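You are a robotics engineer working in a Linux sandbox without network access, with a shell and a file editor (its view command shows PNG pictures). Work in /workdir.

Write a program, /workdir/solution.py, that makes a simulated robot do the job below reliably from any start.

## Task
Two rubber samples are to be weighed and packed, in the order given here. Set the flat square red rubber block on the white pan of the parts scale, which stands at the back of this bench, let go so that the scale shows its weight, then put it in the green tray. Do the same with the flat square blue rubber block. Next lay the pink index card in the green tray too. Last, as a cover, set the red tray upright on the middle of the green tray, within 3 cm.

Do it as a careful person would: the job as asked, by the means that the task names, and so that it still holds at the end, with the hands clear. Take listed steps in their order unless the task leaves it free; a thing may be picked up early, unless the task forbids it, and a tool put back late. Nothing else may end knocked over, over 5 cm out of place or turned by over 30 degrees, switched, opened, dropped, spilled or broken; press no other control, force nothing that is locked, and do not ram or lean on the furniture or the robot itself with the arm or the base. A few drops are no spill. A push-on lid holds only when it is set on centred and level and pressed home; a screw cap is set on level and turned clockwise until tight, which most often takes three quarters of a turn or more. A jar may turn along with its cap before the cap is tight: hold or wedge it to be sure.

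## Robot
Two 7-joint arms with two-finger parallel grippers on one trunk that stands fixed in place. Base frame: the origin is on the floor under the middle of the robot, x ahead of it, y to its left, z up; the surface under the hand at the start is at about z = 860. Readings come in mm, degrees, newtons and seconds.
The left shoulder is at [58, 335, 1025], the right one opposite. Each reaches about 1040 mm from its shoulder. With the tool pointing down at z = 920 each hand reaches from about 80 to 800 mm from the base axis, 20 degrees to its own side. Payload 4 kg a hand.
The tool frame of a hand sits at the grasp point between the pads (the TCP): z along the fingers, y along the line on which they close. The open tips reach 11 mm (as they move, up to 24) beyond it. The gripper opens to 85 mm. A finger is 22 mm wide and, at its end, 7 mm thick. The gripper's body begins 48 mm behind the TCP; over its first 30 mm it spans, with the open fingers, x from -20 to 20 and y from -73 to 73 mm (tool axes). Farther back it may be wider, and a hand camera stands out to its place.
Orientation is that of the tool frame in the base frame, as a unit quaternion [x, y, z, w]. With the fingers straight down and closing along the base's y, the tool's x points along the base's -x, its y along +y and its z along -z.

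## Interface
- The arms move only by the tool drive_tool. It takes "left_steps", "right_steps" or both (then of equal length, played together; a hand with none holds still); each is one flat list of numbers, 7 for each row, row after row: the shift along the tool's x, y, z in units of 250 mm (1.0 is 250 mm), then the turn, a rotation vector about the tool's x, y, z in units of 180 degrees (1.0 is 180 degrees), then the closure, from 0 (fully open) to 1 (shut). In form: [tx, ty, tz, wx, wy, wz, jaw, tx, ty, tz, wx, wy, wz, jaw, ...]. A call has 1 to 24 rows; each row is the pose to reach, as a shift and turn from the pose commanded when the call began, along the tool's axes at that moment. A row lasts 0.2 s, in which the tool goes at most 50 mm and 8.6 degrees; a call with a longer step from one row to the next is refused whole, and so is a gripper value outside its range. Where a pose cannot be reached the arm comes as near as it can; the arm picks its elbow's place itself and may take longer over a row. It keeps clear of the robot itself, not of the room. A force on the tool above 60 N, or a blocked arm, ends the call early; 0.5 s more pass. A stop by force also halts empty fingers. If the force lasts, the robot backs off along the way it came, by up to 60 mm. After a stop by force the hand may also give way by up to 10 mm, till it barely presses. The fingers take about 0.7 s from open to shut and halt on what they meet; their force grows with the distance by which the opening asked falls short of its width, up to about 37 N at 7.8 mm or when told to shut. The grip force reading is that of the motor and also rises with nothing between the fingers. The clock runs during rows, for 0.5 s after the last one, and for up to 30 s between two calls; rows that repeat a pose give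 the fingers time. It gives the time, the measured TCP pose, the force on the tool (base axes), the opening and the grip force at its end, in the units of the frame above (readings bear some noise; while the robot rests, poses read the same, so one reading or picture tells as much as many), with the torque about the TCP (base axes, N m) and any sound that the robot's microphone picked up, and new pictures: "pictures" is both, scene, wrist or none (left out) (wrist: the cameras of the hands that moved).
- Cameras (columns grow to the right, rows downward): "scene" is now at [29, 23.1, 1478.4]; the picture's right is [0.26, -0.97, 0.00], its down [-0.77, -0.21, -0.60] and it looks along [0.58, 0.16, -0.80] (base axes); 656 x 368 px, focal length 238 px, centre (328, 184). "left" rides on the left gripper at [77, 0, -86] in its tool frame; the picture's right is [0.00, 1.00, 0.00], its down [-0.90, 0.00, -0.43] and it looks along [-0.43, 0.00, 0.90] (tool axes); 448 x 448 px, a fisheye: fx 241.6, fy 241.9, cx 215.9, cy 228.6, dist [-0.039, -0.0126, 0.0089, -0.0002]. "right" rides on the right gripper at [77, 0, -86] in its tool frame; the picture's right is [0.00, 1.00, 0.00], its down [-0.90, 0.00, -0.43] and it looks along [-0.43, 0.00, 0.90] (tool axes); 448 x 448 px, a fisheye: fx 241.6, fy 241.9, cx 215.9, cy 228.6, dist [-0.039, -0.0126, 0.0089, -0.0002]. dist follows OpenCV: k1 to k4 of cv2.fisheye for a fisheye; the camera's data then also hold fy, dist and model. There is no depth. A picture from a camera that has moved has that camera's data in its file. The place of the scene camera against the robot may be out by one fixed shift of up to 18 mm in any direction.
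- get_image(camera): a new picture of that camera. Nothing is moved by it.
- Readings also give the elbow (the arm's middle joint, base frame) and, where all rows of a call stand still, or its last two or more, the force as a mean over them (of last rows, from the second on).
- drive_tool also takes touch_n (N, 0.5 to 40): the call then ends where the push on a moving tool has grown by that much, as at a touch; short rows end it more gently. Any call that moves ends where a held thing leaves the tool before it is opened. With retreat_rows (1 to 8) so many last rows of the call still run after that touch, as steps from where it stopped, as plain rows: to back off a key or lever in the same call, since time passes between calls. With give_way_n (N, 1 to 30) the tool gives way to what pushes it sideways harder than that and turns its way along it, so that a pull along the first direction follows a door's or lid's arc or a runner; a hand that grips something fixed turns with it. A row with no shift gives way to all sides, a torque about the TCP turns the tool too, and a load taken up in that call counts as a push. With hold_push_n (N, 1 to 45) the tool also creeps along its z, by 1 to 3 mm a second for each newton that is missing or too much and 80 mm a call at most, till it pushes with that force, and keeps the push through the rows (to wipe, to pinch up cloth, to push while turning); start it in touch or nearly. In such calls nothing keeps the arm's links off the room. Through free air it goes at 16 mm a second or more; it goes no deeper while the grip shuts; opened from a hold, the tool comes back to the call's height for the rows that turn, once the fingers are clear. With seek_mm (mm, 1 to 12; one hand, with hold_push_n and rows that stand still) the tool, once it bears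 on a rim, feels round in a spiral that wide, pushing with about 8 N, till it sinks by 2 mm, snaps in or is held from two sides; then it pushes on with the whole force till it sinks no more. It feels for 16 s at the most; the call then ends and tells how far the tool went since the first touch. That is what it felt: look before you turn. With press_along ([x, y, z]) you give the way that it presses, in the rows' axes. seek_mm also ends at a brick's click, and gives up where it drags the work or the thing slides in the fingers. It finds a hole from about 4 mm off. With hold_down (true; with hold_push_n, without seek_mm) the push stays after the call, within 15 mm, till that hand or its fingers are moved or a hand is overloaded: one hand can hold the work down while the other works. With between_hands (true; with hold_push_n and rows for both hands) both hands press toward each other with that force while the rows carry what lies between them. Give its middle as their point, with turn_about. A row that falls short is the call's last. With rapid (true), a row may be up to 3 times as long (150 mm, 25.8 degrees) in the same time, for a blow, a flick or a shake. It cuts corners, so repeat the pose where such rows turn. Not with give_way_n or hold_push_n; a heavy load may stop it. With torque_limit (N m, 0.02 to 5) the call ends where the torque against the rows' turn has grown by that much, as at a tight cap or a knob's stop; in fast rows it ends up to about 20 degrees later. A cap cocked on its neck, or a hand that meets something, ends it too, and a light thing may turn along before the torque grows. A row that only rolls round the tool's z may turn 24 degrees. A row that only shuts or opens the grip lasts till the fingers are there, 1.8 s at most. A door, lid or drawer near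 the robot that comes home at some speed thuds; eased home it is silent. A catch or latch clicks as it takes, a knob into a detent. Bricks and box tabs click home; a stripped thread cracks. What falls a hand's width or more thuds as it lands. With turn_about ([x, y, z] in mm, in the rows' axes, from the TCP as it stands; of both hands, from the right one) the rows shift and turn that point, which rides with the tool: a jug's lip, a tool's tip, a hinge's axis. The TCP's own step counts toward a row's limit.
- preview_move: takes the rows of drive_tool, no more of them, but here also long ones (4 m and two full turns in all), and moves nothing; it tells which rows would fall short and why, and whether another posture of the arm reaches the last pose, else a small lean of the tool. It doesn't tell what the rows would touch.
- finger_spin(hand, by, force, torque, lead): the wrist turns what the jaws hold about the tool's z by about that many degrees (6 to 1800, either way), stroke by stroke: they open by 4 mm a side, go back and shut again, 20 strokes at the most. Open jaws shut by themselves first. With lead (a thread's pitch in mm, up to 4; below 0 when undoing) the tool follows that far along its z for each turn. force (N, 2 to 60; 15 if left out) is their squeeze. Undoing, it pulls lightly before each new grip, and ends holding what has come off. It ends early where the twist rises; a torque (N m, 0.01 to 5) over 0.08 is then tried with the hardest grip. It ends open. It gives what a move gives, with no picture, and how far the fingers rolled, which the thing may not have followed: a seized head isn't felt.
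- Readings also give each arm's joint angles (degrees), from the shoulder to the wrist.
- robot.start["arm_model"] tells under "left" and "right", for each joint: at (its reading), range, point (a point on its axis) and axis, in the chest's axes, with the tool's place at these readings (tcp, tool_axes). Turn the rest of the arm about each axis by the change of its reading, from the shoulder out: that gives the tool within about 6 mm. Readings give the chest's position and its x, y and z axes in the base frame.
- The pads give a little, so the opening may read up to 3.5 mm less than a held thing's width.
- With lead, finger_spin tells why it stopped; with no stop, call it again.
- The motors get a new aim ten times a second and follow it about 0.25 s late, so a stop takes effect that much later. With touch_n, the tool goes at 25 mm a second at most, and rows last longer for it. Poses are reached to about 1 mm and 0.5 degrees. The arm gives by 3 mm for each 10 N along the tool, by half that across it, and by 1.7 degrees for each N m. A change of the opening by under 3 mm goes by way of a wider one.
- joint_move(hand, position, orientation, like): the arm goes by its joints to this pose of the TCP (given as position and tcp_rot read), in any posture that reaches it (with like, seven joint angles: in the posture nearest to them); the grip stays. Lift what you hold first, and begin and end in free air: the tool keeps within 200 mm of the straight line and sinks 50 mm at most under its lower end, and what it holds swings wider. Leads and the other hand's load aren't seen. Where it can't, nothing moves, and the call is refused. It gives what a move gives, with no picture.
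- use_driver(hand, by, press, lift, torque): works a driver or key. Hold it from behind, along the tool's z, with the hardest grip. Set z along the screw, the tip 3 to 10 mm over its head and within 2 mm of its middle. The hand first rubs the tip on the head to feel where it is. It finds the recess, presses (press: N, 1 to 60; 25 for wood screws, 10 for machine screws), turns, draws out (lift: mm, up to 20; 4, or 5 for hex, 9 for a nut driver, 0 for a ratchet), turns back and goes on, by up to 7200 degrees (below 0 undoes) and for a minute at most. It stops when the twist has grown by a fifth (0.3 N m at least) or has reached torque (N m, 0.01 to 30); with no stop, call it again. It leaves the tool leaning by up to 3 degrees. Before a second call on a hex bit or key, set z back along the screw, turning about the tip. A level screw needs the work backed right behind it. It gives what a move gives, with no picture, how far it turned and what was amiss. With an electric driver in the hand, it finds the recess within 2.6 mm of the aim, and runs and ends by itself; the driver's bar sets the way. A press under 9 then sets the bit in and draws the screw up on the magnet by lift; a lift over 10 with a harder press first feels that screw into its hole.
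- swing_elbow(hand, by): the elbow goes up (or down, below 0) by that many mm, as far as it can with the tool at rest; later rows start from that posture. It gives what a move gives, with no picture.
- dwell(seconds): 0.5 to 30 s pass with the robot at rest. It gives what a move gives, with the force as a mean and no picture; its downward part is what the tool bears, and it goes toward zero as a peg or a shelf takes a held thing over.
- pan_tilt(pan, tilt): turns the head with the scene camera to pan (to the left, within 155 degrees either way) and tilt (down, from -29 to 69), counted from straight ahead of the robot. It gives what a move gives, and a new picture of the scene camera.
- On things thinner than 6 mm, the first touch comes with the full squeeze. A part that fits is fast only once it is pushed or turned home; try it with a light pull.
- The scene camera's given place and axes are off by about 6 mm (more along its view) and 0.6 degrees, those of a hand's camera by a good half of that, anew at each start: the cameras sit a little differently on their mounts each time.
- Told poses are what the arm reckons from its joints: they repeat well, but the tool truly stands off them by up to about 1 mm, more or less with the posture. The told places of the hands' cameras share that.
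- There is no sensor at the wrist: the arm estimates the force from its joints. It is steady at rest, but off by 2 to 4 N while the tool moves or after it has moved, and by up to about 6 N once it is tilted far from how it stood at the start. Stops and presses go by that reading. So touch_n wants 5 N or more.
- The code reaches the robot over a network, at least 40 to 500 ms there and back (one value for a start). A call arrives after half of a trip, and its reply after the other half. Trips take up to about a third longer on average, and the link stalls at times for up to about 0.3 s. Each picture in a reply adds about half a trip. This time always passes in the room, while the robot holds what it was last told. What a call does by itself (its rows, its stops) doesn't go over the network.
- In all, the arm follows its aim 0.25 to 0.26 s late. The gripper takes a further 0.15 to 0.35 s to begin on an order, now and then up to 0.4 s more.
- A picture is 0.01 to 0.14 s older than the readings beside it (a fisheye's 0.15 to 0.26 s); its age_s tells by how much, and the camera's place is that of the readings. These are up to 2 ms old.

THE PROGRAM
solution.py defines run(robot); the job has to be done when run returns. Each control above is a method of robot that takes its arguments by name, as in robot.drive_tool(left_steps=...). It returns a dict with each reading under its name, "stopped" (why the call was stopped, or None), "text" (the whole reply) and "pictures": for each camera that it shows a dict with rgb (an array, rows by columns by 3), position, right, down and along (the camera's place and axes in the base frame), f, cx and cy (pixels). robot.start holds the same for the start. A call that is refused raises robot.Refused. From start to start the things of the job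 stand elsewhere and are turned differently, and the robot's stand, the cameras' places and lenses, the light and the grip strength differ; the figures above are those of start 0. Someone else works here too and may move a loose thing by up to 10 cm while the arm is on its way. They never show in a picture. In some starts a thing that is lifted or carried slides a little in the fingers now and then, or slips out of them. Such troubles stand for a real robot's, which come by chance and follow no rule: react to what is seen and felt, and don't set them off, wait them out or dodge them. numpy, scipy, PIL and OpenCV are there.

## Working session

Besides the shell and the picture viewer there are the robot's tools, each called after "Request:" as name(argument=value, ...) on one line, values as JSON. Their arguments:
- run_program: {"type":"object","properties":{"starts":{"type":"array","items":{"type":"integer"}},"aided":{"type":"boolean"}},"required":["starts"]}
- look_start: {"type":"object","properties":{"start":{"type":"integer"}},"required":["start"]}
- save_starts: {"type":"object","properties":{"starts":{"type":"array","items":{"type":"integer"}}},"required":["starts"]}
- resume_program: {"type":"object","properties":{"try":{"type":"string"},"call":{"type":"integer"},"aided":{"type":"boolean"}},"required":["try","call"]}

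Start 0 reads:
time: 0.0
left_position: [404.7, 217.6, 1142.9]
left_tcp_rot: [0.001, 1.0, 0.0, 0.0]
left_contact_force: [0.0, 0.0, 0.0]
left_moment: [0.0, 0.0, 0.0]
left_opening: 85.2
left_grasp_force: 0.2
left_joint angles: [-19.4, 10.4, -46.1, 80.5, 7.5, 92.2, 154.2]
left_elbow: [125.0, 361.0, 1438.9]
right_position: [432.3, -156.2, 1114.2]
right_tcp_rot: [0.0, 1.0, 0.001, 0.001]
right_contact_force: [0.0, 0.0, 0.0]
right_moment: [0.0, 0.0, 0.0]
right_opening: 85.2
right_grasp_force: 0.0
right_joint angles: [-2.3, 16.9, -38.1, 77.7, 10.3, 88.8, 145.2]
right_elbow: [177.9, -341.1, 1429.1]
chest position: [0.0, -0.1, 1024.7]
chest axes: [[1.0, -0.0004, 0.0], [0.0004, 1.0, 0.0], [0.0, 0.0, 1.0]]
head pan, tilt: [15.2, 53.3]
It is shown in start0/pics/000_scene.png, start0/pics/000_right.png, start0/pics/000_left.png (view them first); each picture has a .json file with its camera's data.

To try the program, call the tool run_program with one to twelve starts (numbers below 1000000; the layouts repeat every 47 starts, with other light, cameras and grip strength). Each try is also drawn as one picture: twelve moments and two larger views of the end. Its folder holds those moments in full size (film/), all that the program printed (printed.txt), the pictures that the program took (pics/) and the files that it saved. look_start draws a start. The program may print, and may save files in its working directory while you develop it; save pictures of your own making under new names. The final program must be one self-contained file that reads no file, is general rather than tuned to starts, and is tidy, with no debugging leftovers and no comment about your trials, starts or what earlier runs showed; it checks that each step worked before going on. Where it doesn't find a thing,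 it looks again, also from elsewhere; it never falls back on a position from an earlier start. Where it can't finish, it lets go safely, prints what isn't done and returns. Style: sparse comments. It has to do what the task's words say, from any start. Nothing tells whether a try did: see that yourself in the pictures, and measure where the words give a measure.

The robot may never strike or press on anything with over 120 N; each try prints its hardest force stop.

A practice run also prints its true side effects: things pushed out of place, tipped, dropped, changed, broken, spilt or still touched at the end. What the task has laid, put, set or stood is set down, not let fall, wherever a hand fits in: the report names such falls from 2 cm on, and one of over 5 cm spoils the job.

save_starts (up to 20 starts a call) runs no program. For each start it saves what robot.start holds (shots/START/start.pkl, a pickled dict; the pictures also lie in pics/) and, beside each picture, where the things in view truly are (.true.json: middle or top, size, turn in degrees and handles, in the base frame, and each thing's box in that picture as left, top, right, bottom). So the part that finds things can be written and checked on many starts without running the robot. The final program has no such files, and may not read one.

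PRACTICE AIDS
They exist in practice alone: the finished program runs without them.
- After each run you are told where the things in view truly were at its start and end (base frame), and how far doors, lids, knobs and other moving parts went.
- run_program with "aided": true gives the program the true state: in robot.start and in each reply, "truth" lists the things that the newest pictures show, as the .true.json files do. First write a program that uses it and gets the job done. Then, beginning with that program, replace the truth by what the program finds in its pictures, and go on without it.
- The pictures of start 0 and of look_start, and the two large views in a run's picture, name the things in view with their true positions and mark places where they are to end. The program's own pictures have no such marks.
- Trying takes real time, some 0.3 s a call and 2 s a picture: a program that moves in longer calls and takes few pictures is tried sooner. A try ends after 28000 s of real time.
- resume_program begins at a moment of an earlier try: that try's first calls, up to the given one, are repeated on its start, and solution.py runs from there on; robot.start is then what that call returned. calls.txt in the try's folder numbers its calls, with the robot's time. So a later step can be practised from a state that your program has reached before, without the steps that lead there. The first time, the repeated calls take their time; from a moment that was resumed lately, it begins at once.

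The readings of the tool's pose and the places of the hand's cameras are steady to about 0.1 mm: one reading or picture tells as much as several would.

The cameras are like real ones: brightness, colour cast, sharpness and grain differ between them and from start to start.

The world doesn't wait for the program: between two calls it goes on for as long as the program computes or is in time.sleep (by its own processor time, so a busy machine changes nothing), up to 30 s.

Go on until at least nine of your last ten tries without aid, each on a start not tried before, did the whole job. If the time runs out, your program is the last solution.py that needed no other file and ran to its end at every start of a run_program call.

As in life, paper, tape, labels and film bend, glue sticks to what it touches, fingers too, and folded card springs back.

```bash
cd /workdir; ls -laR . | head -50; cat start0/pics/*.json; nproc; python3 -V
```

```text
.:
total 16
drwxr-xr-x  4 agent agent 4096 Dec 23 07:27 .
drwxr-xr-x 22 root  root  4096 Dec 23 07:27 ..
drwxr-xr-x  2 agent agent 4096 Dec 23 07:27 pics
drwxr-xr-x  3 agent agent 4096 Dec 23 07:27 start0

./pics:
total 8
drwxr-xr-x 2 agent agent 4096 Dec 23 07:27 .
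drwxr-xr-x 4 agent agent 4096 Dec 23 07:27 ..

./start0:
total 12
drwxr-xr-x 3 agent agent 4096 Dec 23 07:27 .
drwxr-xr-x 4 agent agent 4096 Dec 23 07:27 ..
drwxr-xr-x 2 agent agent 4096 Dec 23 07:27 pics

./start0/pics:
total 1004
drwxr-xr-x 2 agent agent   4096 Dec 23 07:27 .
drwxr-xr-x 3 agent agent   4096 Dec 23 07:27 ..
-rw-r--r-- 1 agent agent    268 Jan  1  1970 000_left.json
-rw-r--r-- 1 agent agent 283153 Jan  1  1970 000_left.png
-rw-r--r-- 1 agent agent    269 Jan  1  1970 000_right.json
-rw-r--r-- 1 agent agent 292582 Jan  1  1970 000_right.png
-rw-r--r-- 1 agent agent    194 Jan  1  1970 000_scene.json
-rw-r--r-- 1 agent agent 423438 Jan  1  1970 000_scene.png
{"position": [328.0, 216.9, 1228.9], "right": [0.0006, 1.0, 0.0005], "down": [0.903, -0.0007, 0.4297], "along": [0.4297, 0.0002, -0.903], "f": 241.6, "cx": 215.9, "cy": 228.6, "fy": 241.9, "dist": [-0.039, -0.0126, 0.0089, -0.0002], "model": "fisheye", "age_s": 0.192}{"position": [355.1, -156.1, 1200.3], "right": [-0.0009, 1.0, 0.0019], "down": [0.9021, -0.0, 0.4316], "along": [0.4316, 0.0021, -0.9021], "f": 241.6, "cx": 215.9, "cy": 228.6, "fy": 241.9, "dist": [-0.039, -0.0126, 0.0089, -0.0002], "model": "fisheye", "age_s": 0.237}{"position": [29.0, 23.1, 1478.4], "right": [0.2615, -0.9652, 0.0], "down": [-0.7742, -0.2097, -0.5972], "along": [0.5764, 0.1562, -0.8021], "f": 237.8, "cx": 328.0, "cy": 184.0, "age_s": 0.044}2
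Python 3.13.15
```

View /workdir/start0/pics/000_scene.png

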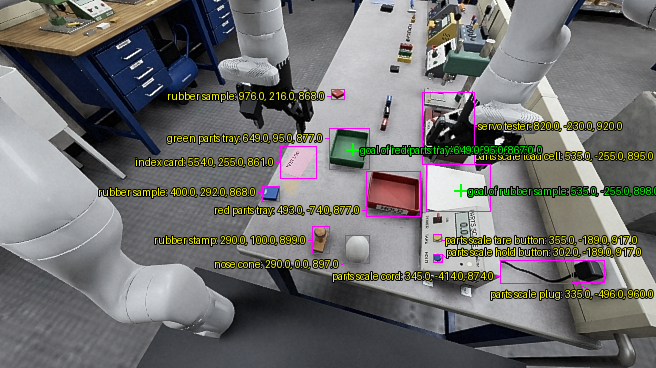

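View /workdir/start0/pics/000_right.png

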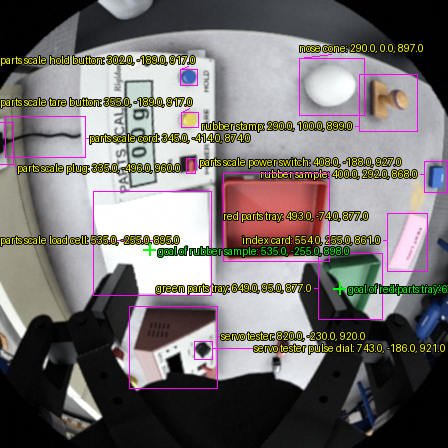

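View /workdir/start0/pics/000_left.png

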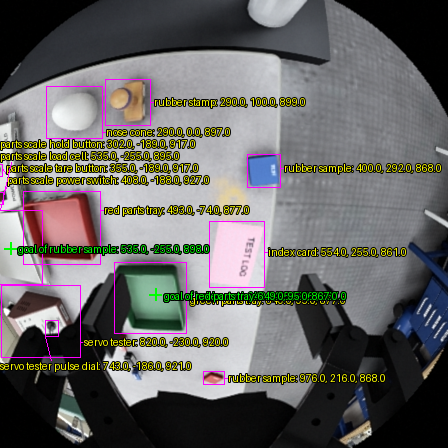

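Request:
save_starts(starts=[0,1,2,3,4,5,6,7,8,9,10,11,12,13,14,15,16,17,18,19])

```text
shots/0: start.pkl, pics/000_scene.true.json, pics/000_right.true.json, pics/000_left.true.json
shots/1: start.pkl, pics/000_scene.true.json, pics/000_right.true.json, pics/000_left.true.json
shots/2: start.pkl, pics/000_scene.true.json, pics/000_right.true.json, pics/000_left.true.json
shots/3: start.pkl, pics/000_scene.true.json, pics/000_right.true.json, pics/000_left.true.json
shots/4: start.pkl, pics/000_scene.true.json, pics/000_right.true.json, pics/000_left.true.json
shots/5: start.pkl, pics/000_scene.true.json, pics/000_right.true.json, pics/000_left.true.json
shots/6: start.pkl, pics/000_scene.true.json, pics/000_right.true.json, pics/000_left.true.json
shots/7: start.pkl, pics/000_scene.true.json, pics/000_right.true.json, pics/000_left.true.json
shots/8: start.pkl, pics/000_scene.true.json, pics/000_right.true.json, pics/000_left.true.json
shots/9: start.pkl, pics/000_scene.true.json, pics/000_right.true.json, pics/000_left.true.json
shots/10: start.pkl, pics/000_scene.true.json, pics/000_right.true.json, pics/000_left.true.json
shots/11: start.pkl, pics/000_scene.true.json, pics/000_right.true.json, pics/000_left.true.json
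shots/12: start.pkl, pics/000_scene.true.json, pics/000_right.true.json, pics/000_left.true.json
shots/13: start.pkl, pics/000_scene.true.json, pics/000_right.true.json, pics/000_left.true.json
shots/14: start.pkl, pics/000_scene.true.json, pics/000_right.true.json, pics/000_left.true.json
shots/15: start.pkl, pics/000_scene.true.json, pics/000_right.true.json, pics/000_left.true.json
shots/16: start.pkl, pics/000_scene.true.json, pics/000_right.true.json, pics/000_left.true.json
shots/17: start.pkl, pics/000_scene.true.json, pics/000_right.true.json, pics/000_left.true.json
shots/18: start.pkl, pics/000_scene.true.json, pics/000_right.true.json, pics/000_left.true.json
shots/19: start.pkl, pics/000_scene.true.json, pics/000_right.true.json, pics/000_left.true.json
```

Request:
look_start(start=1)

```text
time: 0.0
left_position: [405.7, 215.8, 1166.4]
left_tcp_rot: [0.001, 1.0, 0.0, 0.0]
left_contact_force: [0.0, 0.0, 0.0]
left_moment: [0.0, 0.0, 0.0]
left_opening: 85.3
left_grasp_force: 0.1
left_joint angles: [4.5, 7.8, -16.3, 76.4, 2.2, 96.2, 159.6]
left_elbow: [114.9, 330.9, 1442.0]
right_position: [439.5, -134.6, 1125.5]
right_tcp_rot: [0.0, 1.0, 0.0, 0.0]
right_contact_force: [0.0, 0.0, 0.0]
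right_moment: [0.0, 0.0, 0.0]
right_opening: 85.3
right_grasp_force: 0.1
right_joint angles: [5.8, 18.2, -31.4, 72.8, 9.4, 91.5, 144.3]
right_elbow: [187.9, -323.1, 1426.1]
chest position: [-0.0, -0.1, 1024.9]
chest axes: [[1.0, -0.0004, 0.0], [0.0004, 1.0, 0.0], [0.0, 0.0, 1.0]]
head pan, tilt: [-11.5, 47.2]
pictures: runs/002_start1/pics/000_scene.png, runs/002_start1/pics/000_right.png, runs/002_start1/pics/000_left.png
```

```bash
cd /workdir; ls; cat shots/0/pics/000_scene.true.json; echo; ls shots/0 shots/0/pics; python3 -c "
import pickle
d=pickle.load(open('shots/0/start.pkl','rb'))
for k,v in d.items():
    if k=='pictures':
        for c,p in v.items(): print(c,{a:(b if a!='rgb' else b.shape) for a,b in p.items()})
    else: print(k,repr(v))
"
```

```text
pics
runs
shots
start0
{"time_s": 0.0, "things": [{"name": "rubber sample", "centre": [976.0, 216.0, 868.0], "size": [44.0, 44.0, 16.0], "yaw": 55.0, "tilt": 0, "foot_top_z": [860.0, 876.0], "box": [331, 89, 344, 99]}, {"name": "parts scale pan", "top": [535.0, -255.0, 898.0], "size": [166.0, 166.0], "yaw": 180.0}, {"name": "green parts tray", "centre": [649.0, 95.0, 877.0], "size": [150.0, 120.0, 35.0], "yaw": 3.0, "tilt": 0, "foot_top_z": [860.0, 895.0], "box": [329, 128, 369, 169]}, {"name": "rubber sample", "centre": [400.0, 292.0, 868.0], "size": [44.0, 44.0, 16.0], "yaw": 9.0, "tilt": 0, "foot_top_z": [860.0, 876.0], "box": [262, 186, 279, 201]}, {"name": "index card", "centre": [554.0, 255.0, 861.0], "size": [127.0, 76.0, 2.0], "yaw": -8.0, "tilt": 0, "foot_top_z": [860.0, 862.0], "box": [280, 146, 316, 178]}, {"name": "red parts tray", "centre": [493.0, -74.0, 877.0], "size": [150.0, 120.0, 35.0], "yaw": -88.0, "tilt": 0, "foot_top_z": [860.0, 895.0], "box": [366, 171, 420, 216]}, {"name": "parts scale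 power switch", "centre": [408.0, -188.0, 927.0], "handles": [[408.0, -187.0, 932.0]], "moves": "turns", "axis": [1.0, 0.0, 0.0], "pivot": [408.0, -192.0, 913.0], "now": 44.0, "shut_open": [0.0, 44.0]}, {"name": "parts scale tare button", "centre": [355.0, -189.0, 917.0], "handles": [[355.0, -187.0, 920.0]], "moves": "slides", "axis": [0.0, -0.62, -0.79], "now": -0.0, "shut_open": [0.0, 3.0], "box": [433, 234, 441, 241]}, {"name": "parts scale hold button", "centre": [302.0, -189.0, 917.0], "handles": [[302.0, -186.0, 920.0]], "moves": "slides", "axis": [0.0, -0.62, -0.79], "now": -0.0, "shut_open": [0.0, 3.0], "box": [433, 254, 442, 262]}, {"name": "parts scale load cell", "centre": [535.0, -255.0, 895.0], "moves": "slides", "axis": [0.0, 0.0, -1.0], "now": 0.0, "shut_open": [-1.0, 4.0], "box": [426, 164, 490, 211]}, {"name": "rubber stamp", "centre": [290.0, 100.0, 899.0], "size": [62.0, 32.0, 78.0], "yaw": 180.0, "tilt": 0, "foot_top_z": [860.0, 938.0], "handles": [[290.0, 100.0, 921.0]], "box": [312, 226, 329, 253]}, {"name": "nose cone", "centre": [290.0, 0.0, 897.0], "size": [64.0, 61.0, 74.0], "yaw": 177.0, "tilt": 0, "foot_top_z": [860.0, 934.0], "box": [345, 235, 369, 263]}, {"name": "parts scale cord", "centre": [345.0, -414.0, 874.0], "corners": [[336.0, -485.0, 916.0], [355.0, -303.0, 872.0], [355.0, -303.0, 872.0], [334.0, -485.0, 894.0]], "top_z": 930.0, "box": [500, 260, 573, 283]}, {"name": "servo tester pulse dial", "centre": [743.0, -186.0, 921.0], "handles": [[743.0, -182.0, 926.0]], "moves": "turns", "axis": [0.0, -0.62, -0.79], "pivot": [743.0, -192.0, 913.0], "now": 0.0, "shut_open": [0.0, 100.0]}, {"name": "parts scale plug", "centre": [335.0, -496.0, 960.0], "size": [36.0, 40.0, 43.0], "yaw": 180.0, "tilt": 90, "foot_top_z": [940.0, 980.0], "box":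 [571, 260, 604, 282]}, {"name": "servo tester", "centre": [820.0, -230.0, 920.0], "size": [260.0, 140.0, 120.0], "yaw": 180.0, "tilt": 0, "foot_top_z": [860.0, 980.0], "box": [422, 92, 474, 164]}]}
shots/0:
pics
start.pkl

shots/0/pics:
000_left.json
000_left.png
000_left.true.json
000_right.json
000_right.png
000_right.true.json
000_scene.json
000_scene.png
000_scene.true.json
stopped None
text 'time: 0.0\nleft_position: [404.7, 217.6, 1142.9]\nleft_tcp_rot: [0.001, 1.0, 0.0, 0.0]\nleft_contact_force: [0.0, 0.0, 0.0]\nleft_moment: [0.0, 0.0, 0.0]\nleft_opening: 85.2\nleft_grasp_force: 0.2\nleft_joint angles: [-19.4, 10.4, -46.1, 80.5, 7.5, 92.2, 154.2]\nleft_elbow: [125.0, 361.0, 1438.9]\nright_position: [432.3, -156.2, 1114.2]\nright_tcp_rot: [0.0, 1.0, 0.001, 0.001]\nright_contact_force: [0.0, 0.0, 0.0]\nright_moment: [0.0, 0.0, 0.0]\nright_opening: 85.2\nright_grasp_force: 0.0\nright_joint angles: [-2.3, 16.9, -38.1, 77.7, 10.3, 88.8, 145.2]\nright_elbow: [177.9, -341.1, 1429.1]\nchest position: [0.0, -0.1, 1024.7]\nchest axes: [[1.0, -0.0004, 0.0], [0.0004, 1.0, 0.0], [0.0, 0.0, 1.0]]\nhead pan, tilt: [15.2, 53.3]'
time 0.0
left_position [404.7, 217.6, 1142.9]
left_tcp_rot [0.001, 1.0, 0.0, 0.0]
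left_contact_force [0.0, 0.0, 0.0]
left_moment [0.0, 0.0, 0.0]
left_opening 85.2
left_grasp_force 0.2
left_joint angles [-19.4, 10.4, -46.1, 80.5, 7.5, 92.2, 154.2]
left_elbow [125.0, 361.0, 1438.9]
right_position [432.3, -156.2, 1114.2]
right_tcp_rot [0.0, 1.0, 0.001, 0.001]
right_contact_force [0.0, 0.0, 0.0]
right_moment [0.0, 0.0, 0.0]
right_opening 85.2
right_grasp_force 0.0
right_joint angles [-2.3, 16.9, -38.1, 77.7, 10.3, 88.8, 145.2]
right_elbow [177.9, -341.1, 1429.1]
chest position [0.0, -0.1, 1024.7]
chest axes [[1.0, -0.0004, 0.0], [0.0004, 1.0, 0.0], [0.0, 0.0, 1.0]]
head pan, tilt [15.2, 53.3]
scene {'position': array([  29. ,   23.1, 1478.4]), 'right': array([ 0.2615, -0.9652,  0.    ]), 'down': array([-0.7742, -0.2097, -0.5972]), 'along': array([ 0.5764,  0.1562, -0.8021]), 'f': 237.8, 'cx': 328.0, 'cy': 184.0, 'age_s': 0.044, 'rgb': (368, 656, 3)}
right {'position': array([ 355.1, -156.1, 1200.3]), 'right': array([-9.0e-04,  1.0e+00,  1.9e-03]), 'down': array([ 0.9021, -0.    ,  0.4316]), 'along': array([ 0.4316,  0.0021, -0.9021]), 'f': 241.6, 'cx': 215.9, 'cy': 228.6, 'fy': 241.9, 'dist': array([-0.039 , -0.0126,  0.0089, -0.0002]), 'model': 'fisheye', 'age_s': 0.237, 'rgb': (448, 448, 3)}
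left {'position': array([ 328. ,  216.9, 1228.9]), 'right': array([6.e-04, 1.e+00, 5.e-04]), 'down': array([ 9.030e-01, -7.000e-04,  4.297e-01]), 'along': array([ 4.297e-01,  2.000e-04, -9.030e-01]), 'f': 241.6, 'cx': 215.9, 'cy': 228.6, 'fy': 241.9, 'dist': array([-0.039 , -0.0126,  0.0089, -0.0002]), 'model': 'fisheye', 'age_s': 0.192, 'rgb': (448, 448, 3)}
arm_model {'left': {'at': [-19.42, 10.43, -46.07, 80.5, 7.47, 92.24, 154.2], 'range': [[-175.0, 175.0], [-126.0, 126.0], [-175.0, 175.0], [2.0, 145.0], [-175.0, 175.0], [-117.0, 117.0], [-175.0, 175.0]], 'point': [[60.0, 330.0, -128.4], [58.2, 335.1, 0.0], [92.0, 353.8, 206.9], [125.2, 360.7, 414.6], [309.8, 264.2, 423.5], [404.9, 217.8, 427.6], [404.7, 217.6, 260.1]], 'axis': [[0.0, 0.0, -1.0], [-0.3326, 0.9431, 0.0], [0.1708, 0.0602, 0.9835], [0.4373, 0.8898, -0.1304], [0.899, -0.4362, 0.0385], [0.4365, 0.8997, -0.0005], [-0.0008, -0.0002, -1.0]], 'slides': [False, False, False, False, False, False, False], 'tcp': [404.6, 217.6, 118.1], 'tool_axes': [[-1.0, 0.0015, 0.0008], [0.0015, 1.0, -0.0002], [-0.0008, -0.0002, -1.0]]}, 'right': {'at': [-2.27, 16.86, -38.13, 77.73, 10.3, 88.8, 145.16], 'range': [[-175.0, 175.0], [-126.0, 126.0], [-175.0, 175.0], [2.0, 145.0], [-175.0, 175.0], [-117.0, 117.0], [-175.0, 175.0]], 'point': [[60.0, -330.0, -128.4], [59.8, -335.4, 0.0], [120.5, -344.2, 201.3], [177.9, -341.4, 403.8], [345.3, -217.2, 400.9], [432.2, -156.5, 398.8], [432.2, -156.2, 231.4]], 'axis': [[0.0, 0.0, 1.0], [0.0396, 0.9992, 0.0], [-0.2898, 0.0115, -0.957], [-0.5593, 0.8094, 0.1791], [-0.8205, -0.5713, 0.0195], [-0.5714, 0.8207, 0.0002], [-0.001, -0.001, 1.0]], 'slides': [False, False, False, False, False, False, False], 'tcp': [432.4, -156.1, 89.3], 'tool_axes': [[-1.0, -0.0001, -0.001], [-0.0001, 1.0, 0.001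], [0.001, 0.001, -1.0]]}}
```

View /workdir/runs/002_start1/pics/000_scene.png

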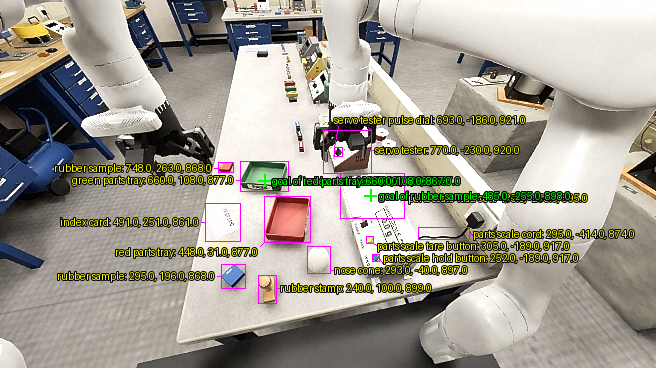

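Request:
save_starts(starts=[20,21,22,23,24,25,26,27,28,29,30,31,32,33,34,35,36,37,38,39])

```text
shots/20: start.pkl, pics/000_scene.true.json, pics/000_right.true.json, pics/000_left.true.json
shots/21: start.pkl, pics/000_scene.true.json, pics/000_right.true.json, pics/000_left.true.json
shots/22: start.pkl, pics/000_scene.true.json, pics/000_right.true.json, pics/000_left.true.json
shots/23: start.pkl, pics/000_scene.true.json, pics/000_right.true.json, pics/000_left.true.json
shots/24: start.pkl, pics/000_scene.true.json, pics/000_right.true.json, pics/000_left.true.json
shots/25: start.pkl, pics/000_scene.true.json, pics/000_right.true.json, pics/000_left.true.json
shots/26: start.pkl, pics/000_scene.true.json, pics/000_right.true.json, pics/000_left.true.json
shots/27: start.pkl, pics/000_scene.true.json, pics/000_right.true.json, pics/000_left.true.json
shots/28: start.pkl, pics/000_scene.true.json, pics/000_right.true.json, pics/000_left.true.json
shots/29: start.pkl, pics/000_scene.true.json, pics/000_right.true.json, pics/000_left.true.json
shots/30: start.pkl, pics/000_scene.true.json, pics/000_right.true.json, pics/000_left.true.json
shots/31: start.pkl, pics/000_scene.true.json, pics/000_right.true.json, pics/000_left.true.json
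shots/32: start.pkl, pics/000_scene.true.json, pics/000_right.true.json, pics/000_left.true.json
shots/33: start.pkl, pics/000_scene.true.json, pics/000_right.true.json, pics/000_left.true.json
shots/34: start.pkl, pics/000_scene.true.json, pics/000_right.true.json, pics/000_left.true.json
shots/35: start.pkl, pics/000_scene.true.json, pics/000_right.true.json, pics/000_left.true.json
shots/36: start.pkl, pics/000_scene.true.json, pics/000_right.true.json, pics/000_left.true.json
shots/37: start.pkl, pics/000_scene.true.json, pics/000_right.true.json, pics/000_left.true.json
shots/38: start.pkl, pics/000_scene.true.json, pics/000_right.true.json, pics/000_left.true.json
shots/39: start.pkl, pics/000_scene.true.json, pics/000_right.true.json, pics/000_left.true.json
```

Request:
save_starts(starts=[40,41,42,43,44,45,46])

```text
shots/40: start.pkl, pics/000_scene.true.json, pics/000_right.true.json, pics/000_left.true.json
shots/41: start.pkl, pics/000_scene.true.json, pics/000_right.true.json, pics/000_left.true.json
shots/42: start.pkl, pics/000_scene.true.json, pics/000_right.true.json, pics/000_left.true.json
shots/43: start.pkl, pics/000_scene.true.json, pics/000_right.true.json, pics/000_left.true.json
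shots/44: start.pkl, pics/000_scene.true.json, pics/000_right.true.json, pics/000_left.true.json
shots/45: start.pkl, pics/000_scene.true.json, pics/000_right.true.json, pics/000_left.true.json
shots/46: start.pkl, pics/000_scene.true.json, pics/000_right.true.json, pics/000_left.true.json
```

```bash
cd /workdir; mkdir -p dev; cat > dev/tab.py <<'E'
import json,pickle,glob
import numpy as np
def truth(s):
    out={}
    for c in ['scene','left','right']:
        for t in json.load(open(f'shots/{s}/pics/000_{c}.true.json'))['things']:
            p=t.get('centre') or t.get('top')
            out[(t['name'],tuple(p))]=t
    return list(out.values())
if __name__=='__main__':
  names={}
  for s in range(47):
    T=truth(s)
    d=pickle.load(open(f'shots/{s}/start.pkl','rb'))
    line=f'{s:2d} '
    for n in ['rubber sample','green parts tray','red parts tray','index card','parts scale pan']:
        for t in T:
            if t['name']==n:
                p=t.get('centre') or t.get('top')
                line+=f"{n[:3]}({p[0]:.0f},{p[1]:.0f},{p[2]:.0f};{t['yaw']:.0f}) "
    print(line, d['head pan, tilt'])
    for t in T:
        names.setdefault(t['name'],[]).append(t)
  for n,l in names.items():
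    P=np.array([t.get('centre') or t.get('top') for t in l])
    print(n,len(l),P.min(0),P.max(0),set(tuple(t.get('size',[])) for t in l), set(t.get('now') for t in l))
E
python3 dev/tab.py
```

```text
 0 rub(976,216,868;55) rub(400,292,868;9) gre(649,95,877;3) red(493,-74,877;-88) ind(554,255,861;-8) par(535,-255,898;180)  [15.2, 53.3]
 1 rub(748,263,868;-13) rub(295,196,868;-47) gre(660,108,877;-107) red(448,31,877;-16) ind(491,251,861;-155) par(485,-255,898;180)  [-11.5, 47.2]
 2 rub(913,205,868;-6) rub(375,86,868;128) gre(615,130,877;-62) red(337,-69,877;107) ind(392,267,861;-70) par(485,-255,898;180)  [-8.4, 50.4]
 3 rub(559,229,868;-69) rub(322,270,868;-58) gre(604,77,877;-132) red(407,-43,877;-110) ind(368,128,861;-173) par(485,-255,898;180)  [11.8, 45.8]
 4 rub(607,227,868;158) rub(398,79,868;-70) gre(723,79,877;-117) red(445,-54,877;-96) ind(421,259,861;-26) par(485,-255,898;180)  [8.8, 49.9]
 5 rub(823,193,868;33) rub(319,232,868;-83) gre(615,243,877;-155) red(421,93,877;179) ind(430,273,861;-147) par(485,-255,898;-180)  [8.9, 44.6]
 6 rub(964,200,868;74) rub(228,203,868;83) gre(625,225,877;-59) red(444,-27,877;118) ind(340,225,861;58) par(485,-255,898;180)  [4.6, 47.4]
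 7 rub(853,91,868;78) rub(210,237,868;-120) gre(576,77,877;24) red(331,-54,877;178) ind(520,265,861;63) par(485,-255,898;180)  [-8.7, 55.0]
 8 rub(956,288,868;61) rub(453,137,868;-177) gre(594,249,877;-78) red(566,-24,877;-136) ind(368,158,861;80) par(485,-255,898;180)  [-8.1, 56.7]
 9 rub(730,130,868;136) rub(301,202,868;-47) gre(650,-8,877;180) red(452,-104,877;92) ind(458,154,861;147) par(535,-305,898;180)  [-13.0, 62.7]
10 rub(954,61,868;159) rub(290,183,868;71) gre(654,138,877;-93) red(612,-65,877;165) ind(432,178,861;-60) par(535,-305,898;180)  [2.1, 45.3]
11 rub(867,58,868;109) rub(460,70,868;127) gre(623,179,877;131) red(419,-40,877;177) ind(293,217,861;69) par(535,-255,898;180)  [7.7, 50.0]
12 rub(804,159,868;52) rub(319,138,868;-78) gre(622,132,877;-105) red(540,-66,877;-25) ind(443,107,861;63) par(535,-305,898;-180)  [1.3, 47.5]
13 rub(672,226,868;34) rub(195,184,868;-40) gre(678,71,877;140) red(375,-85,877;173) ind(326,224,861;-112) par(485,-255,898;180)  [-8.9, 59.2]
14 rub(864,220,868;-151) rub(314,259,868;-40) gre(627,89,877;164) red(390,4,877;92) ind(452,266,861;-128) par(485,-255,898;180)  [2.0, 45.7]
15 rub(863,181,868;135) rub(373,114,868;91) gre(717,75,877;69) red(418,-42,877;24) ind(362,221,861;-97) par(485,-255,898;180)  [5.3, 56.5]
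16 rub(829,194,868;3) rub(279,271,868;32) gre(691,235,877;93) red(614,-22,877;-169) ind(456,229,861;75) par(535,-255,898;180)  [15.4, 53.6]
17 rub(738,81,868;-178) rub(448,152,868;-91) gre(582,258,877;156) red(557,43,877;99) ind(410,251,861;-8) par(485,-255,898;180)  [1.5, 59.9]
18 rub(794,63,868;3) rub(355,113,868;-104) gre(612,11,877;177) red(431,-31,877;168) ind(533,146,861;-141) par(535,-305,898;180)  [-22.5, 60.5]
19 rub(647,242,868;-86) rub(258,240,868;-133) gre(592,85,877;39) red(372,16,877;-67) ind(460,259,861;-57) par(485,-255,898;180)  [11.3, 61.1]
20 rub(777,287,868;96) rub(249,201,868;-173) gre(571,244,877;-147) red(368,27,877;-176) ind(383,190,861;169) par(485,-255,898;180)  [-7.7, 56.6]
21 rub(708,213,868;-72) rub(335,136,868;87) gre(671,66,877;69) red(414,-65,877;13) ind(509,238,861;-36) par(485,-255,898;180)  [-13.4, 52.7]
22 rub(819,254,868;179) rub(443,289,868;-41) gre(641,55,877;-77) red(382,-2,877;10) ind(477,146,861;-130) par(485,-255,898;180)  [-9.4, 57.5]
23 rub(815,259,868;-63) rub(320,266,868;-27) gre(608,173,877;-27) red(364,28,877;-93) ind(434,148,861;149) par(485,-255,898;180)  [-11.5, 57.4]
24 rub(607,79,868;144) rub(326,141,868;-143) gre(625,251,877;120) red(383,7,877;-155) ind(455,213,861;67) par(485,-255,898;180)  [-5.8, 49.6]
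25 rub(912,211,868;-33) rub(479,96,868;159) gre(706,148,877;118) red(630,-78,877;98) ind(359,163,861;-20) par(535,-305,898;180)  [-2.9, 54.7]
26 rub(983,191,868;-87) rub(233,275,868;91) gre(690,177,877;-30) red(434,-40,877;177) ind(462,97,861;121) par(485,-255,898;180)  [6.8, 47.1]
27 rub(845,275,868;167) rub(330,172,868;-51) gre(574,66,877;66) red(383,-10,877;-89) ind(469,264,861;-13) par(485,-255,898;180)  [10.4, 48.6]
28 rub(840,185,868;-97) rub(394,110,868;141) gre(573,92,877;-37) red(363,-74,877;-10) ind(415,277,861;-173) par(485,-255,898;180)  [7.2, 53.3]
29 rub(870,168,868;-47) rub(332,242,868;-166) gre(565,191,877;-2) red(462,-72,877;-101) ind(450,293,861;180) par(485,-255,898;180)  [-4.4, 45.0]
30 rub(722,108,868;-103) rub(301,179,868;-166) gre(600,115,877;180) red(395,58,877;14) ind(414,227,861;30) par(485,-255,898;180)  [8.5, 48.2]
31 rub(774,67,868;-3) rub(196,289,868;164) gre(611,253,877;57) red(398,16,877;-74) ind(350,176,861;-102) par(485,-255,898;180)  [-7.8, 53.9]
32 rub(735,129,868;121) rub(321,250,868;-92) gre(588,179,877;108) red(389,99,877;56) ind(420,264,861;32) par(485,-255,898;180)  [6.5, 50.8]
33 rub(807,64,868;-34) rub(218,177,868;37) gre(629,163,877;-174) red(366,-62,877;175) ind(403,134,861;-44) par(485,-255,898;180)  [8.4, 50.1]
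34 rub(894,101,868;124) rub(245,297,868;-71) gre(587,95,877;37) red(378,-33,877;179) ind(372,205,861;-115) par(485,-255,898;180)  [12.1, 50.7]
35 rub(921,99,868;-60) rub(292,192,868;127) gre(657,181,877;-34) red(430,-67,877;9) ind(432,132,861;-169) par(485,-255,898;180)  [-7.0, 53.8]
36 rub(967,144,868;-135) rub(437,166,868;-156) gre(620,164,877;15) red(541,-85,877;-177) ind(257,260,861;-143) par(485,-255,898;180)  [2.2, 51.2]
37 rub(900,37,868;-117) rub(324,231,868;-84) gre(685,153,877;-79) red(431,9,877;-33) ind(446,168,861;-171) par(535,-305,898;180)  [2.0, 44.3]
38 rub(870,82,868;80) rub(241,205,868;160) gre(725,164,877;113) red(474,10,877;-64) ind(430,202,861;122) par(535,-255,898;180)  [-8.2, 54.5]
39 rub(877,176,868;-132) rub(329,225,868;-147) gre(646,112,877;83) red(464,86,877;60) ind(514,294,861;-123) par(535,-205,898;180)  [5.8, 45.9]
40 rub(771,97,868;-10) rub(218,298,868;-86) gre(617,58,877;37) red(377,16,877;88) ind(518,233,861;-67) par(485,-255,898;180)  [14.0, 53.4]
41 rub(570,202,868;-133) rub(193,170,868;19) gre(749,91,877;-111) red(413,4,877;-77) ind(387,153,861;-101) par(485,-255,898;180)  [-10.3, 53.3]
42 rub(945,51,868;-86) rub(290,181,868;11) gre(700,80,877;101) red(516,-61,877;-110) ind(492,164,861;69) par(535,-305,898;180)  [-5.2, 48.5]
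43 rub(635,164,868;-22) rub(303,222,868;-115) gre(683,4,877;-67) red(503,-122,877;174) ind(502,168,861;-161) par(535,-305,898;180)  [-18.8, 60.8]
44 rub(973,190,868;34) rub(370,153,868;25) gre(626,99,877;163) red(577,-96,877;-9) ind(500,237,861;180) par(535,-305,898;180)  [3.5, 46.4]
45 rub(906,48,868;69) rub(328,146,868;172) gre(665,38,877;159) red(429,-69,877;-98) ind(497,217,861;150) par(535,-305,898;-180)  [-9.5, 53.2]
46 rub(646,113,868;-39) rub(303,281,868;-144) gre(724,285,877;7) red(505,103,877;149) ind(444,283,861;-86) par(535,-205,898;180)  [-4.4, 58.6]
rubber sample 94 [193.  37. 868.] [983. 298. 868.] {(44.0, 44.0, 16.0)} {None}
parts scale pan 47 [ 485. -305.  898.] [ 535. -205.  898.] {(166.0, 166.0)} {None}
green parts tray 47 [565.  -8. 877.] [749. 285. 877.] {(150.0, 120.0, 35.0)} {None}
index card 47 [257.  97. 861.] [554. 294. 861.] {(127.0, 76.0, 2.0)} {None}
red parts tray 47 [ 331. -122.  877.] [630. 103. 877.] {(150.0, 120.0, 35.0)} {None}
parts scale power switch 47 [ 358. -238.  927.] [ 408. -138.  927.] {()} {44.0}
parts scale tare button 47 [ 305. -239.  917.] [ 355. -139.  917.] {()} {-0.0}
parts scale hold button 47 [ 252. -239.  917.] [ 302. -139.  917.] {()} {-0.0}
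parts scale load cell 47 [ 485. -305.  895.] [ 535. -205.  895.] {()} {0.0}
rubber stamp 46 [240.  50. 899.] [290. 150. 899.] {(62.0, 32.0, 78.0)} {None}
nose cone 47 [ 186. -138.  897.] [339.  33. 897.] {(64.0, 61.0, 74.0)} {None}
parts scale cord 38 [ 295. -464.  874.] [ 346. -364.  874.] {()} {None}
servo tester pulse dial 42 [ 693. -236.  921.] [ 743. -136.  921.] {()} {0.0}
parts scale plug 24 [ 285. -546.  960.] [ 335. -446.  960.] {(36.0, 40.0, 43.0)} {None}
servo tester 20 [ 770. -280.  920.] [ 820. -180.  920.] {(260.0, 140.0, 120.0)} {None}
servo tester power switch 11 [ 773. -180.  920.] [ 823. -180.  920.] {()} {-0.0}
servo 11 [ 706. -148.  878.] [810.  23. 878.] {(54.0, 20.0, 36.0)} {None}
preparation bench spare motor drawer 2 [530.  85. 693.] [530. 135. 693.] {()} {0.0}
```

```bash
cd /workdir; python3 -c "
import pickle,numpy as np
from PIL import Image
for k in range(4):
    ims=[pickle.load(open(f'shots/{s}/start.pkl','rb'))['pictures']['scene']['rgb'] for s in range(k*12,min(47,k*12+12))]
    while len(ims)<12: ims.append(ims[0]*0)
    Image.fromarray(np.vstack([np.hstack(ims[i*3:i*3+3]) for i in range(4)])).save(f'dev/sc{k}.png')
for s in range(47):
    d=pickle.load(open(f'shots/{s}/start.pkl','rb'))
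    p=d['pictures']
    print(s,d['left_position'],d['right_position'],d['chest position'],p['scene']['position'],p['scene']['f'],p['left']['f'],p['left']['cx'],p['right']['f'])
"
```

```text
0 [404.7, 217.6, 1142.9] [432.3, -156.2, 1114.2] [0.0, -0.1, 1024.7] [  29.    23.1 1478.4] 237.8 241.6 215.9 241.6
1 [405.7, 215.8, 1166.4] [439.5, -134.6, 1125.5] [-0.0, -0.1, 1024.9] [  37.9  -19.1 1488.3] 224.1 241.6 215.9 241.6
2 [423.3, 179.3, 1143.6] [351.7, -133.6, 1164.7] [0.1, -0.0, 1024.8] [  34.8  -13.4 1483. ] 291.8 241.6 215.9 241.6
3 [399.1, 228.3, 1132.4] [431.3, -159.6, 1127.4] [-0.1, -0.1, 1024.8] [  39.2   19.9 1490.5] 240.0 241.6 215.9 241.6
4 [352.4, 131.9, 1158.8] [441.1, -129.3, 1123.6] [0.0, -0.1, 1024.6] [  35.4   14.1 1483.8] 224.3 241.6 215.9 241.6
5 [360.9, 285.1, 1186.4] [374.6, -37.3, 1058.7] [0.0, -0.0, 1024.7] [  41.4   15.2 1492.6] 260.9 241.6 215.9 241.6
6 [433.9, 327.1, 1098.9] [361.0, -104.8, 1174.2] [-0.0, 0.1, 1024.6] [  39.1    7.6 1487.9] 255.4 241.6 215.9 241.6
7 [474.3, 265.9, 1088.9] [365.6, -90.4, 1174.2] [-0.2, -0.1, 1024.8] [  28.7  -13.  1475.8] 295.6 241.6 215.9 241.6
8 [397.7, 230.6, 1170.8] [369.4, -72.5, 1149.8] [0.1, -0.0, 1024.7] [  26.6  -11.8 1473.4] 281.5 241.6 215.9 241.6
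9 [428.3, 166.8, 1092.0] [406.7, -215.1, 1142.6] [0.0, 0.0, 1024.8] [  16.5  -16.7 1465.1] 264.4 241.6 215.9 241.6
10 [408.2, 210.6, 1167.1] [428.1, -166.0, 1151.6] [-0.1, 0.1, 1025.0] [  41.8    3.6 1491.5] 271.9 241.6 215.9 241.6
11 [388.9, 245.2, 1161.1] [359.9, -110.0, 1170.8] [-0.1, 0.1, 1024.7] [  35.5   12.3 1483.6] 258.3 241.6 215.9 241.6
12 [335.8, 170.6, 1181.2] [358.4, -116.6, 1166.0] [0.0, -0.0, 1024.7] [  39.3    2.2 1487.7] 263.7 241.6 215.9 241.6
13 [461.4, 287.2, 1079.2] [425.2, -174.9, 1081.5] [-0.2, 0.1, 1024.7] [  22.8  -12.4 1469.9] 290.0 241.6 215.9 241.6
14 [378.5, 261.6, 1145.4] [354.8, -125.5, 1149.0] [0.1, -0.1, 1024.6] [  41.4    3.4 1490.8] 269.9 241.6 215.9 241.6
15 [409.9, 208.1, 1171.6] [363.7, -96.6, 1151.0] [0.0, 0.1, 1024.8] [  27.3    7.8 1473.7] 219.8 241.6 215.9 241.6
16 [491.3, 321.7, 1084.9] [448.5, -99.2, 1132.0] [-0.1, 0.1, 1024.8] [  28.5   23.3 1478. ] 261.5 241.6 215.9 241.6
17 [372.6, 269.6, 1172.4] [371.9, -56.6, 1148.6] [0.0, 0.1, 1025.0] [  22.7    2.1 1468.9] 241.7 241.6 215.9 241.6
18 [425.4, 175.4, 1138.2] [349.1, -139.5, 1165.2] [-0.1, 0.0, 1024.8] [  15.8  -29.8 1468. ] 298.2 241.6 215.9 241.6
19 [473.1, 267.9, 1094.9] [451.0, -89.8, 1101.0] [-0.2, 0.2, 1024.8] [  19.5   15.1 1467.3] 260.4 241.6 215.9 241.6
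20 [399.3, 228.0, 1161.9] [367.3, -82.3, 1138.4] [0.0, -0.1, 1025.0] [  26.9  -11.2 1473.6] 239.0 241.6 215.9 241.6
21 [303.0, 582.5, 1176.8] [420.6, -186.5, 1149.6] [0.0, -0.0, 1024.7] [  30.4  -20.6 1479.4] 239.3 241.6 215.9 241.6
22 [397.3, 230.6, 1126.3] [446.8, -108.4, 1086.3] [0.0, 0.0, 1024.7] [  25.2  -13.5 1472.2] 280.3 241.6 215.9 241.6
23 [448.4, 307.6, 1110.3] [451.3, -87.8, 1086.6] [0.0, 0.1, 1024.8] [  24.6  -16.4 1472.3] 303.2 241.6 215.9 241.6
24 [451.1, 302.3, 1089.8] [441.5, -128.7, 1138.7] [0.1, -0.3, 1024.9] [  36.3   -9.3 1484.2] 251.6 241.6 215.9 241.6
25 [347.9, 142.3, 1159.9] [431.6, -158.5, 1121.8] [0.0, 0.1, 1024.7] [  30.1   -4.4 1476.3] 304.3 241.6 215.9 241.6
26 [414.8, 198.6, 1133.3] [428.5, -169.0, 1110.4] [0.0, -0.0, 1024.8] [  39.1   11.4 1488.4] 226.0 241.6 215.9 241.6
27 [343.6, 153.2, 1169.5] [367.6, -82.0, 1150.8] [0.2, 0.1, 1024.9] [  36.6   16.9 1486. ] 234.7 241.6 215.9 241.6
28 [420.4, 186.1, 1098.2] [433.8, -151.5, 1135.5] [-0.1, 0.2, 1025.0] [  31.4   11.1 1478.5] 233.6 241.6 215.9 241.6
29 [379.7, 259.2, 1164.0] [450.9, -90.3, 1116.4] [0.1, 0.2, 1024.7] [  41.9   -7.6 1491.9] 291.2 241.6 215.9 241.6
30 [413.3, 202.8, 1133.0] [444.4, -118.0, 1105.0] [0.0, 0.1, 1024.9] [  37.5   14.  1486.6] 225.8 241.6 215.9 241.6
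31 [403.5, 219.9, 1136.0] [371.4, -62.2, 1160.8] [0.0, -0.0, 1024.7] [  30.5  -11.8 1477.6] 252.0 241.6 215.9 241.6
32 [431.7, 330.0, 1112.3] [372.8, -52.3, 1173.7] [-0.1, 0.1, 1024.8] [  34.8   10.3 1482.3] 248.0 241.6 215.9 241.6
33 [334.3, 171.6, 1176.3] [430.1, -161.9, 1112.5] [-0.1, 0.0, 1024.7] [  35.2   13.4 1483.5] 220.9 241.6 215.9 241.6
34 [401.9, 222.3, 1100.5] [367.3, -82.0, 1140.8] [-0.1, 0.1, 1024.7] [  33.5   19.2 1482.6] 304.9 241.6 215.9 241.6
35 [406.0, 215.2, 1106.2] [424.9, -175.2, 1083.6] [0.0, -0.1, 1024.7] [  30.8  -10.6 1477.7] 303.7 241.6 215.9 241.6
36 [414.3, 199.5, 1165.8] [440.7, -130.6, 1100.8] [-0.1, -0.1, 1024.8] [  34.8    3.5 1481.8] 267.0 241.6 215.9 241.6
37 [420.7, 184.1, 1140.8] [364.4, -94.0, 1140.3] [-0.0, -0.1, 1024.8] [  42.9    3.3 1493.3] 249.0 241.6 215.9 241.6
38 [387.3, 248.5, 1164.0] [450.0, -93.9, 1114.7] [-0.0, -0.0, 1024.8] [  29.6  -12.4 1476.6] 298.3 241.6 215.9 241.6
39 [468.1, 275.0, 1108.3] [440.9, -130.5, 1133.0] [-0.0, -0.1, 1024.6] [  40.6    9.9 1490.4] 225.8 241.6 215.9 241.6
40 [385.6, 250.7, 1129.8] [431.6, -158.4, 1130.0] [-0.1, 0.1, 1024.7] [  29.3   21.3 1478.3] 247.7 241.6 215.9 241.6
41 [339.0, 163.3, 1179.1] [364.0, -94.8, 1148.3] [0.2, -0.2, 1024.9] [  30.7  -15.7 1478.5] 247.8 241.6 215.9 241.6
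42 [421.1, 185.1, 1087.5] [438.9, -139.6, 1107.4] [0.1, 0.1, 1024.9] [  37.8   -8.5 1486.1] 304.7 241.6 215.9 241.6
43 [358.8, 114.2, 1172.4] [341.4, -158.0, 1177.2] [-0.0, -0.2, 1024.9] [  17.3  -24.9 1467.6] 233.0 241.6 215.9 241.6
44 [471.2, 270.7, 1080.5] [425.0, -176.3, 1102.9] [-0.1, -0.0, 1024.7] [  40.4    5.8 1489.5] 285.7 241.6 215.9 241.6
45 [428.3, 168.3, 1085.6] [403.3, -221.9, 1124.7] [-0.0, -0.0, 1024.7] [  31.   -14.6 1478.5] 293.8 241.6 215.9 241.6
46 [417.3, 348.1, 1110.0] [446.3, -110.3, 1058.2] [0.0, -0.0, 1024.6] [  24.4   -6.2 1470.7] 264.9 241.6 215.9 241.6
```

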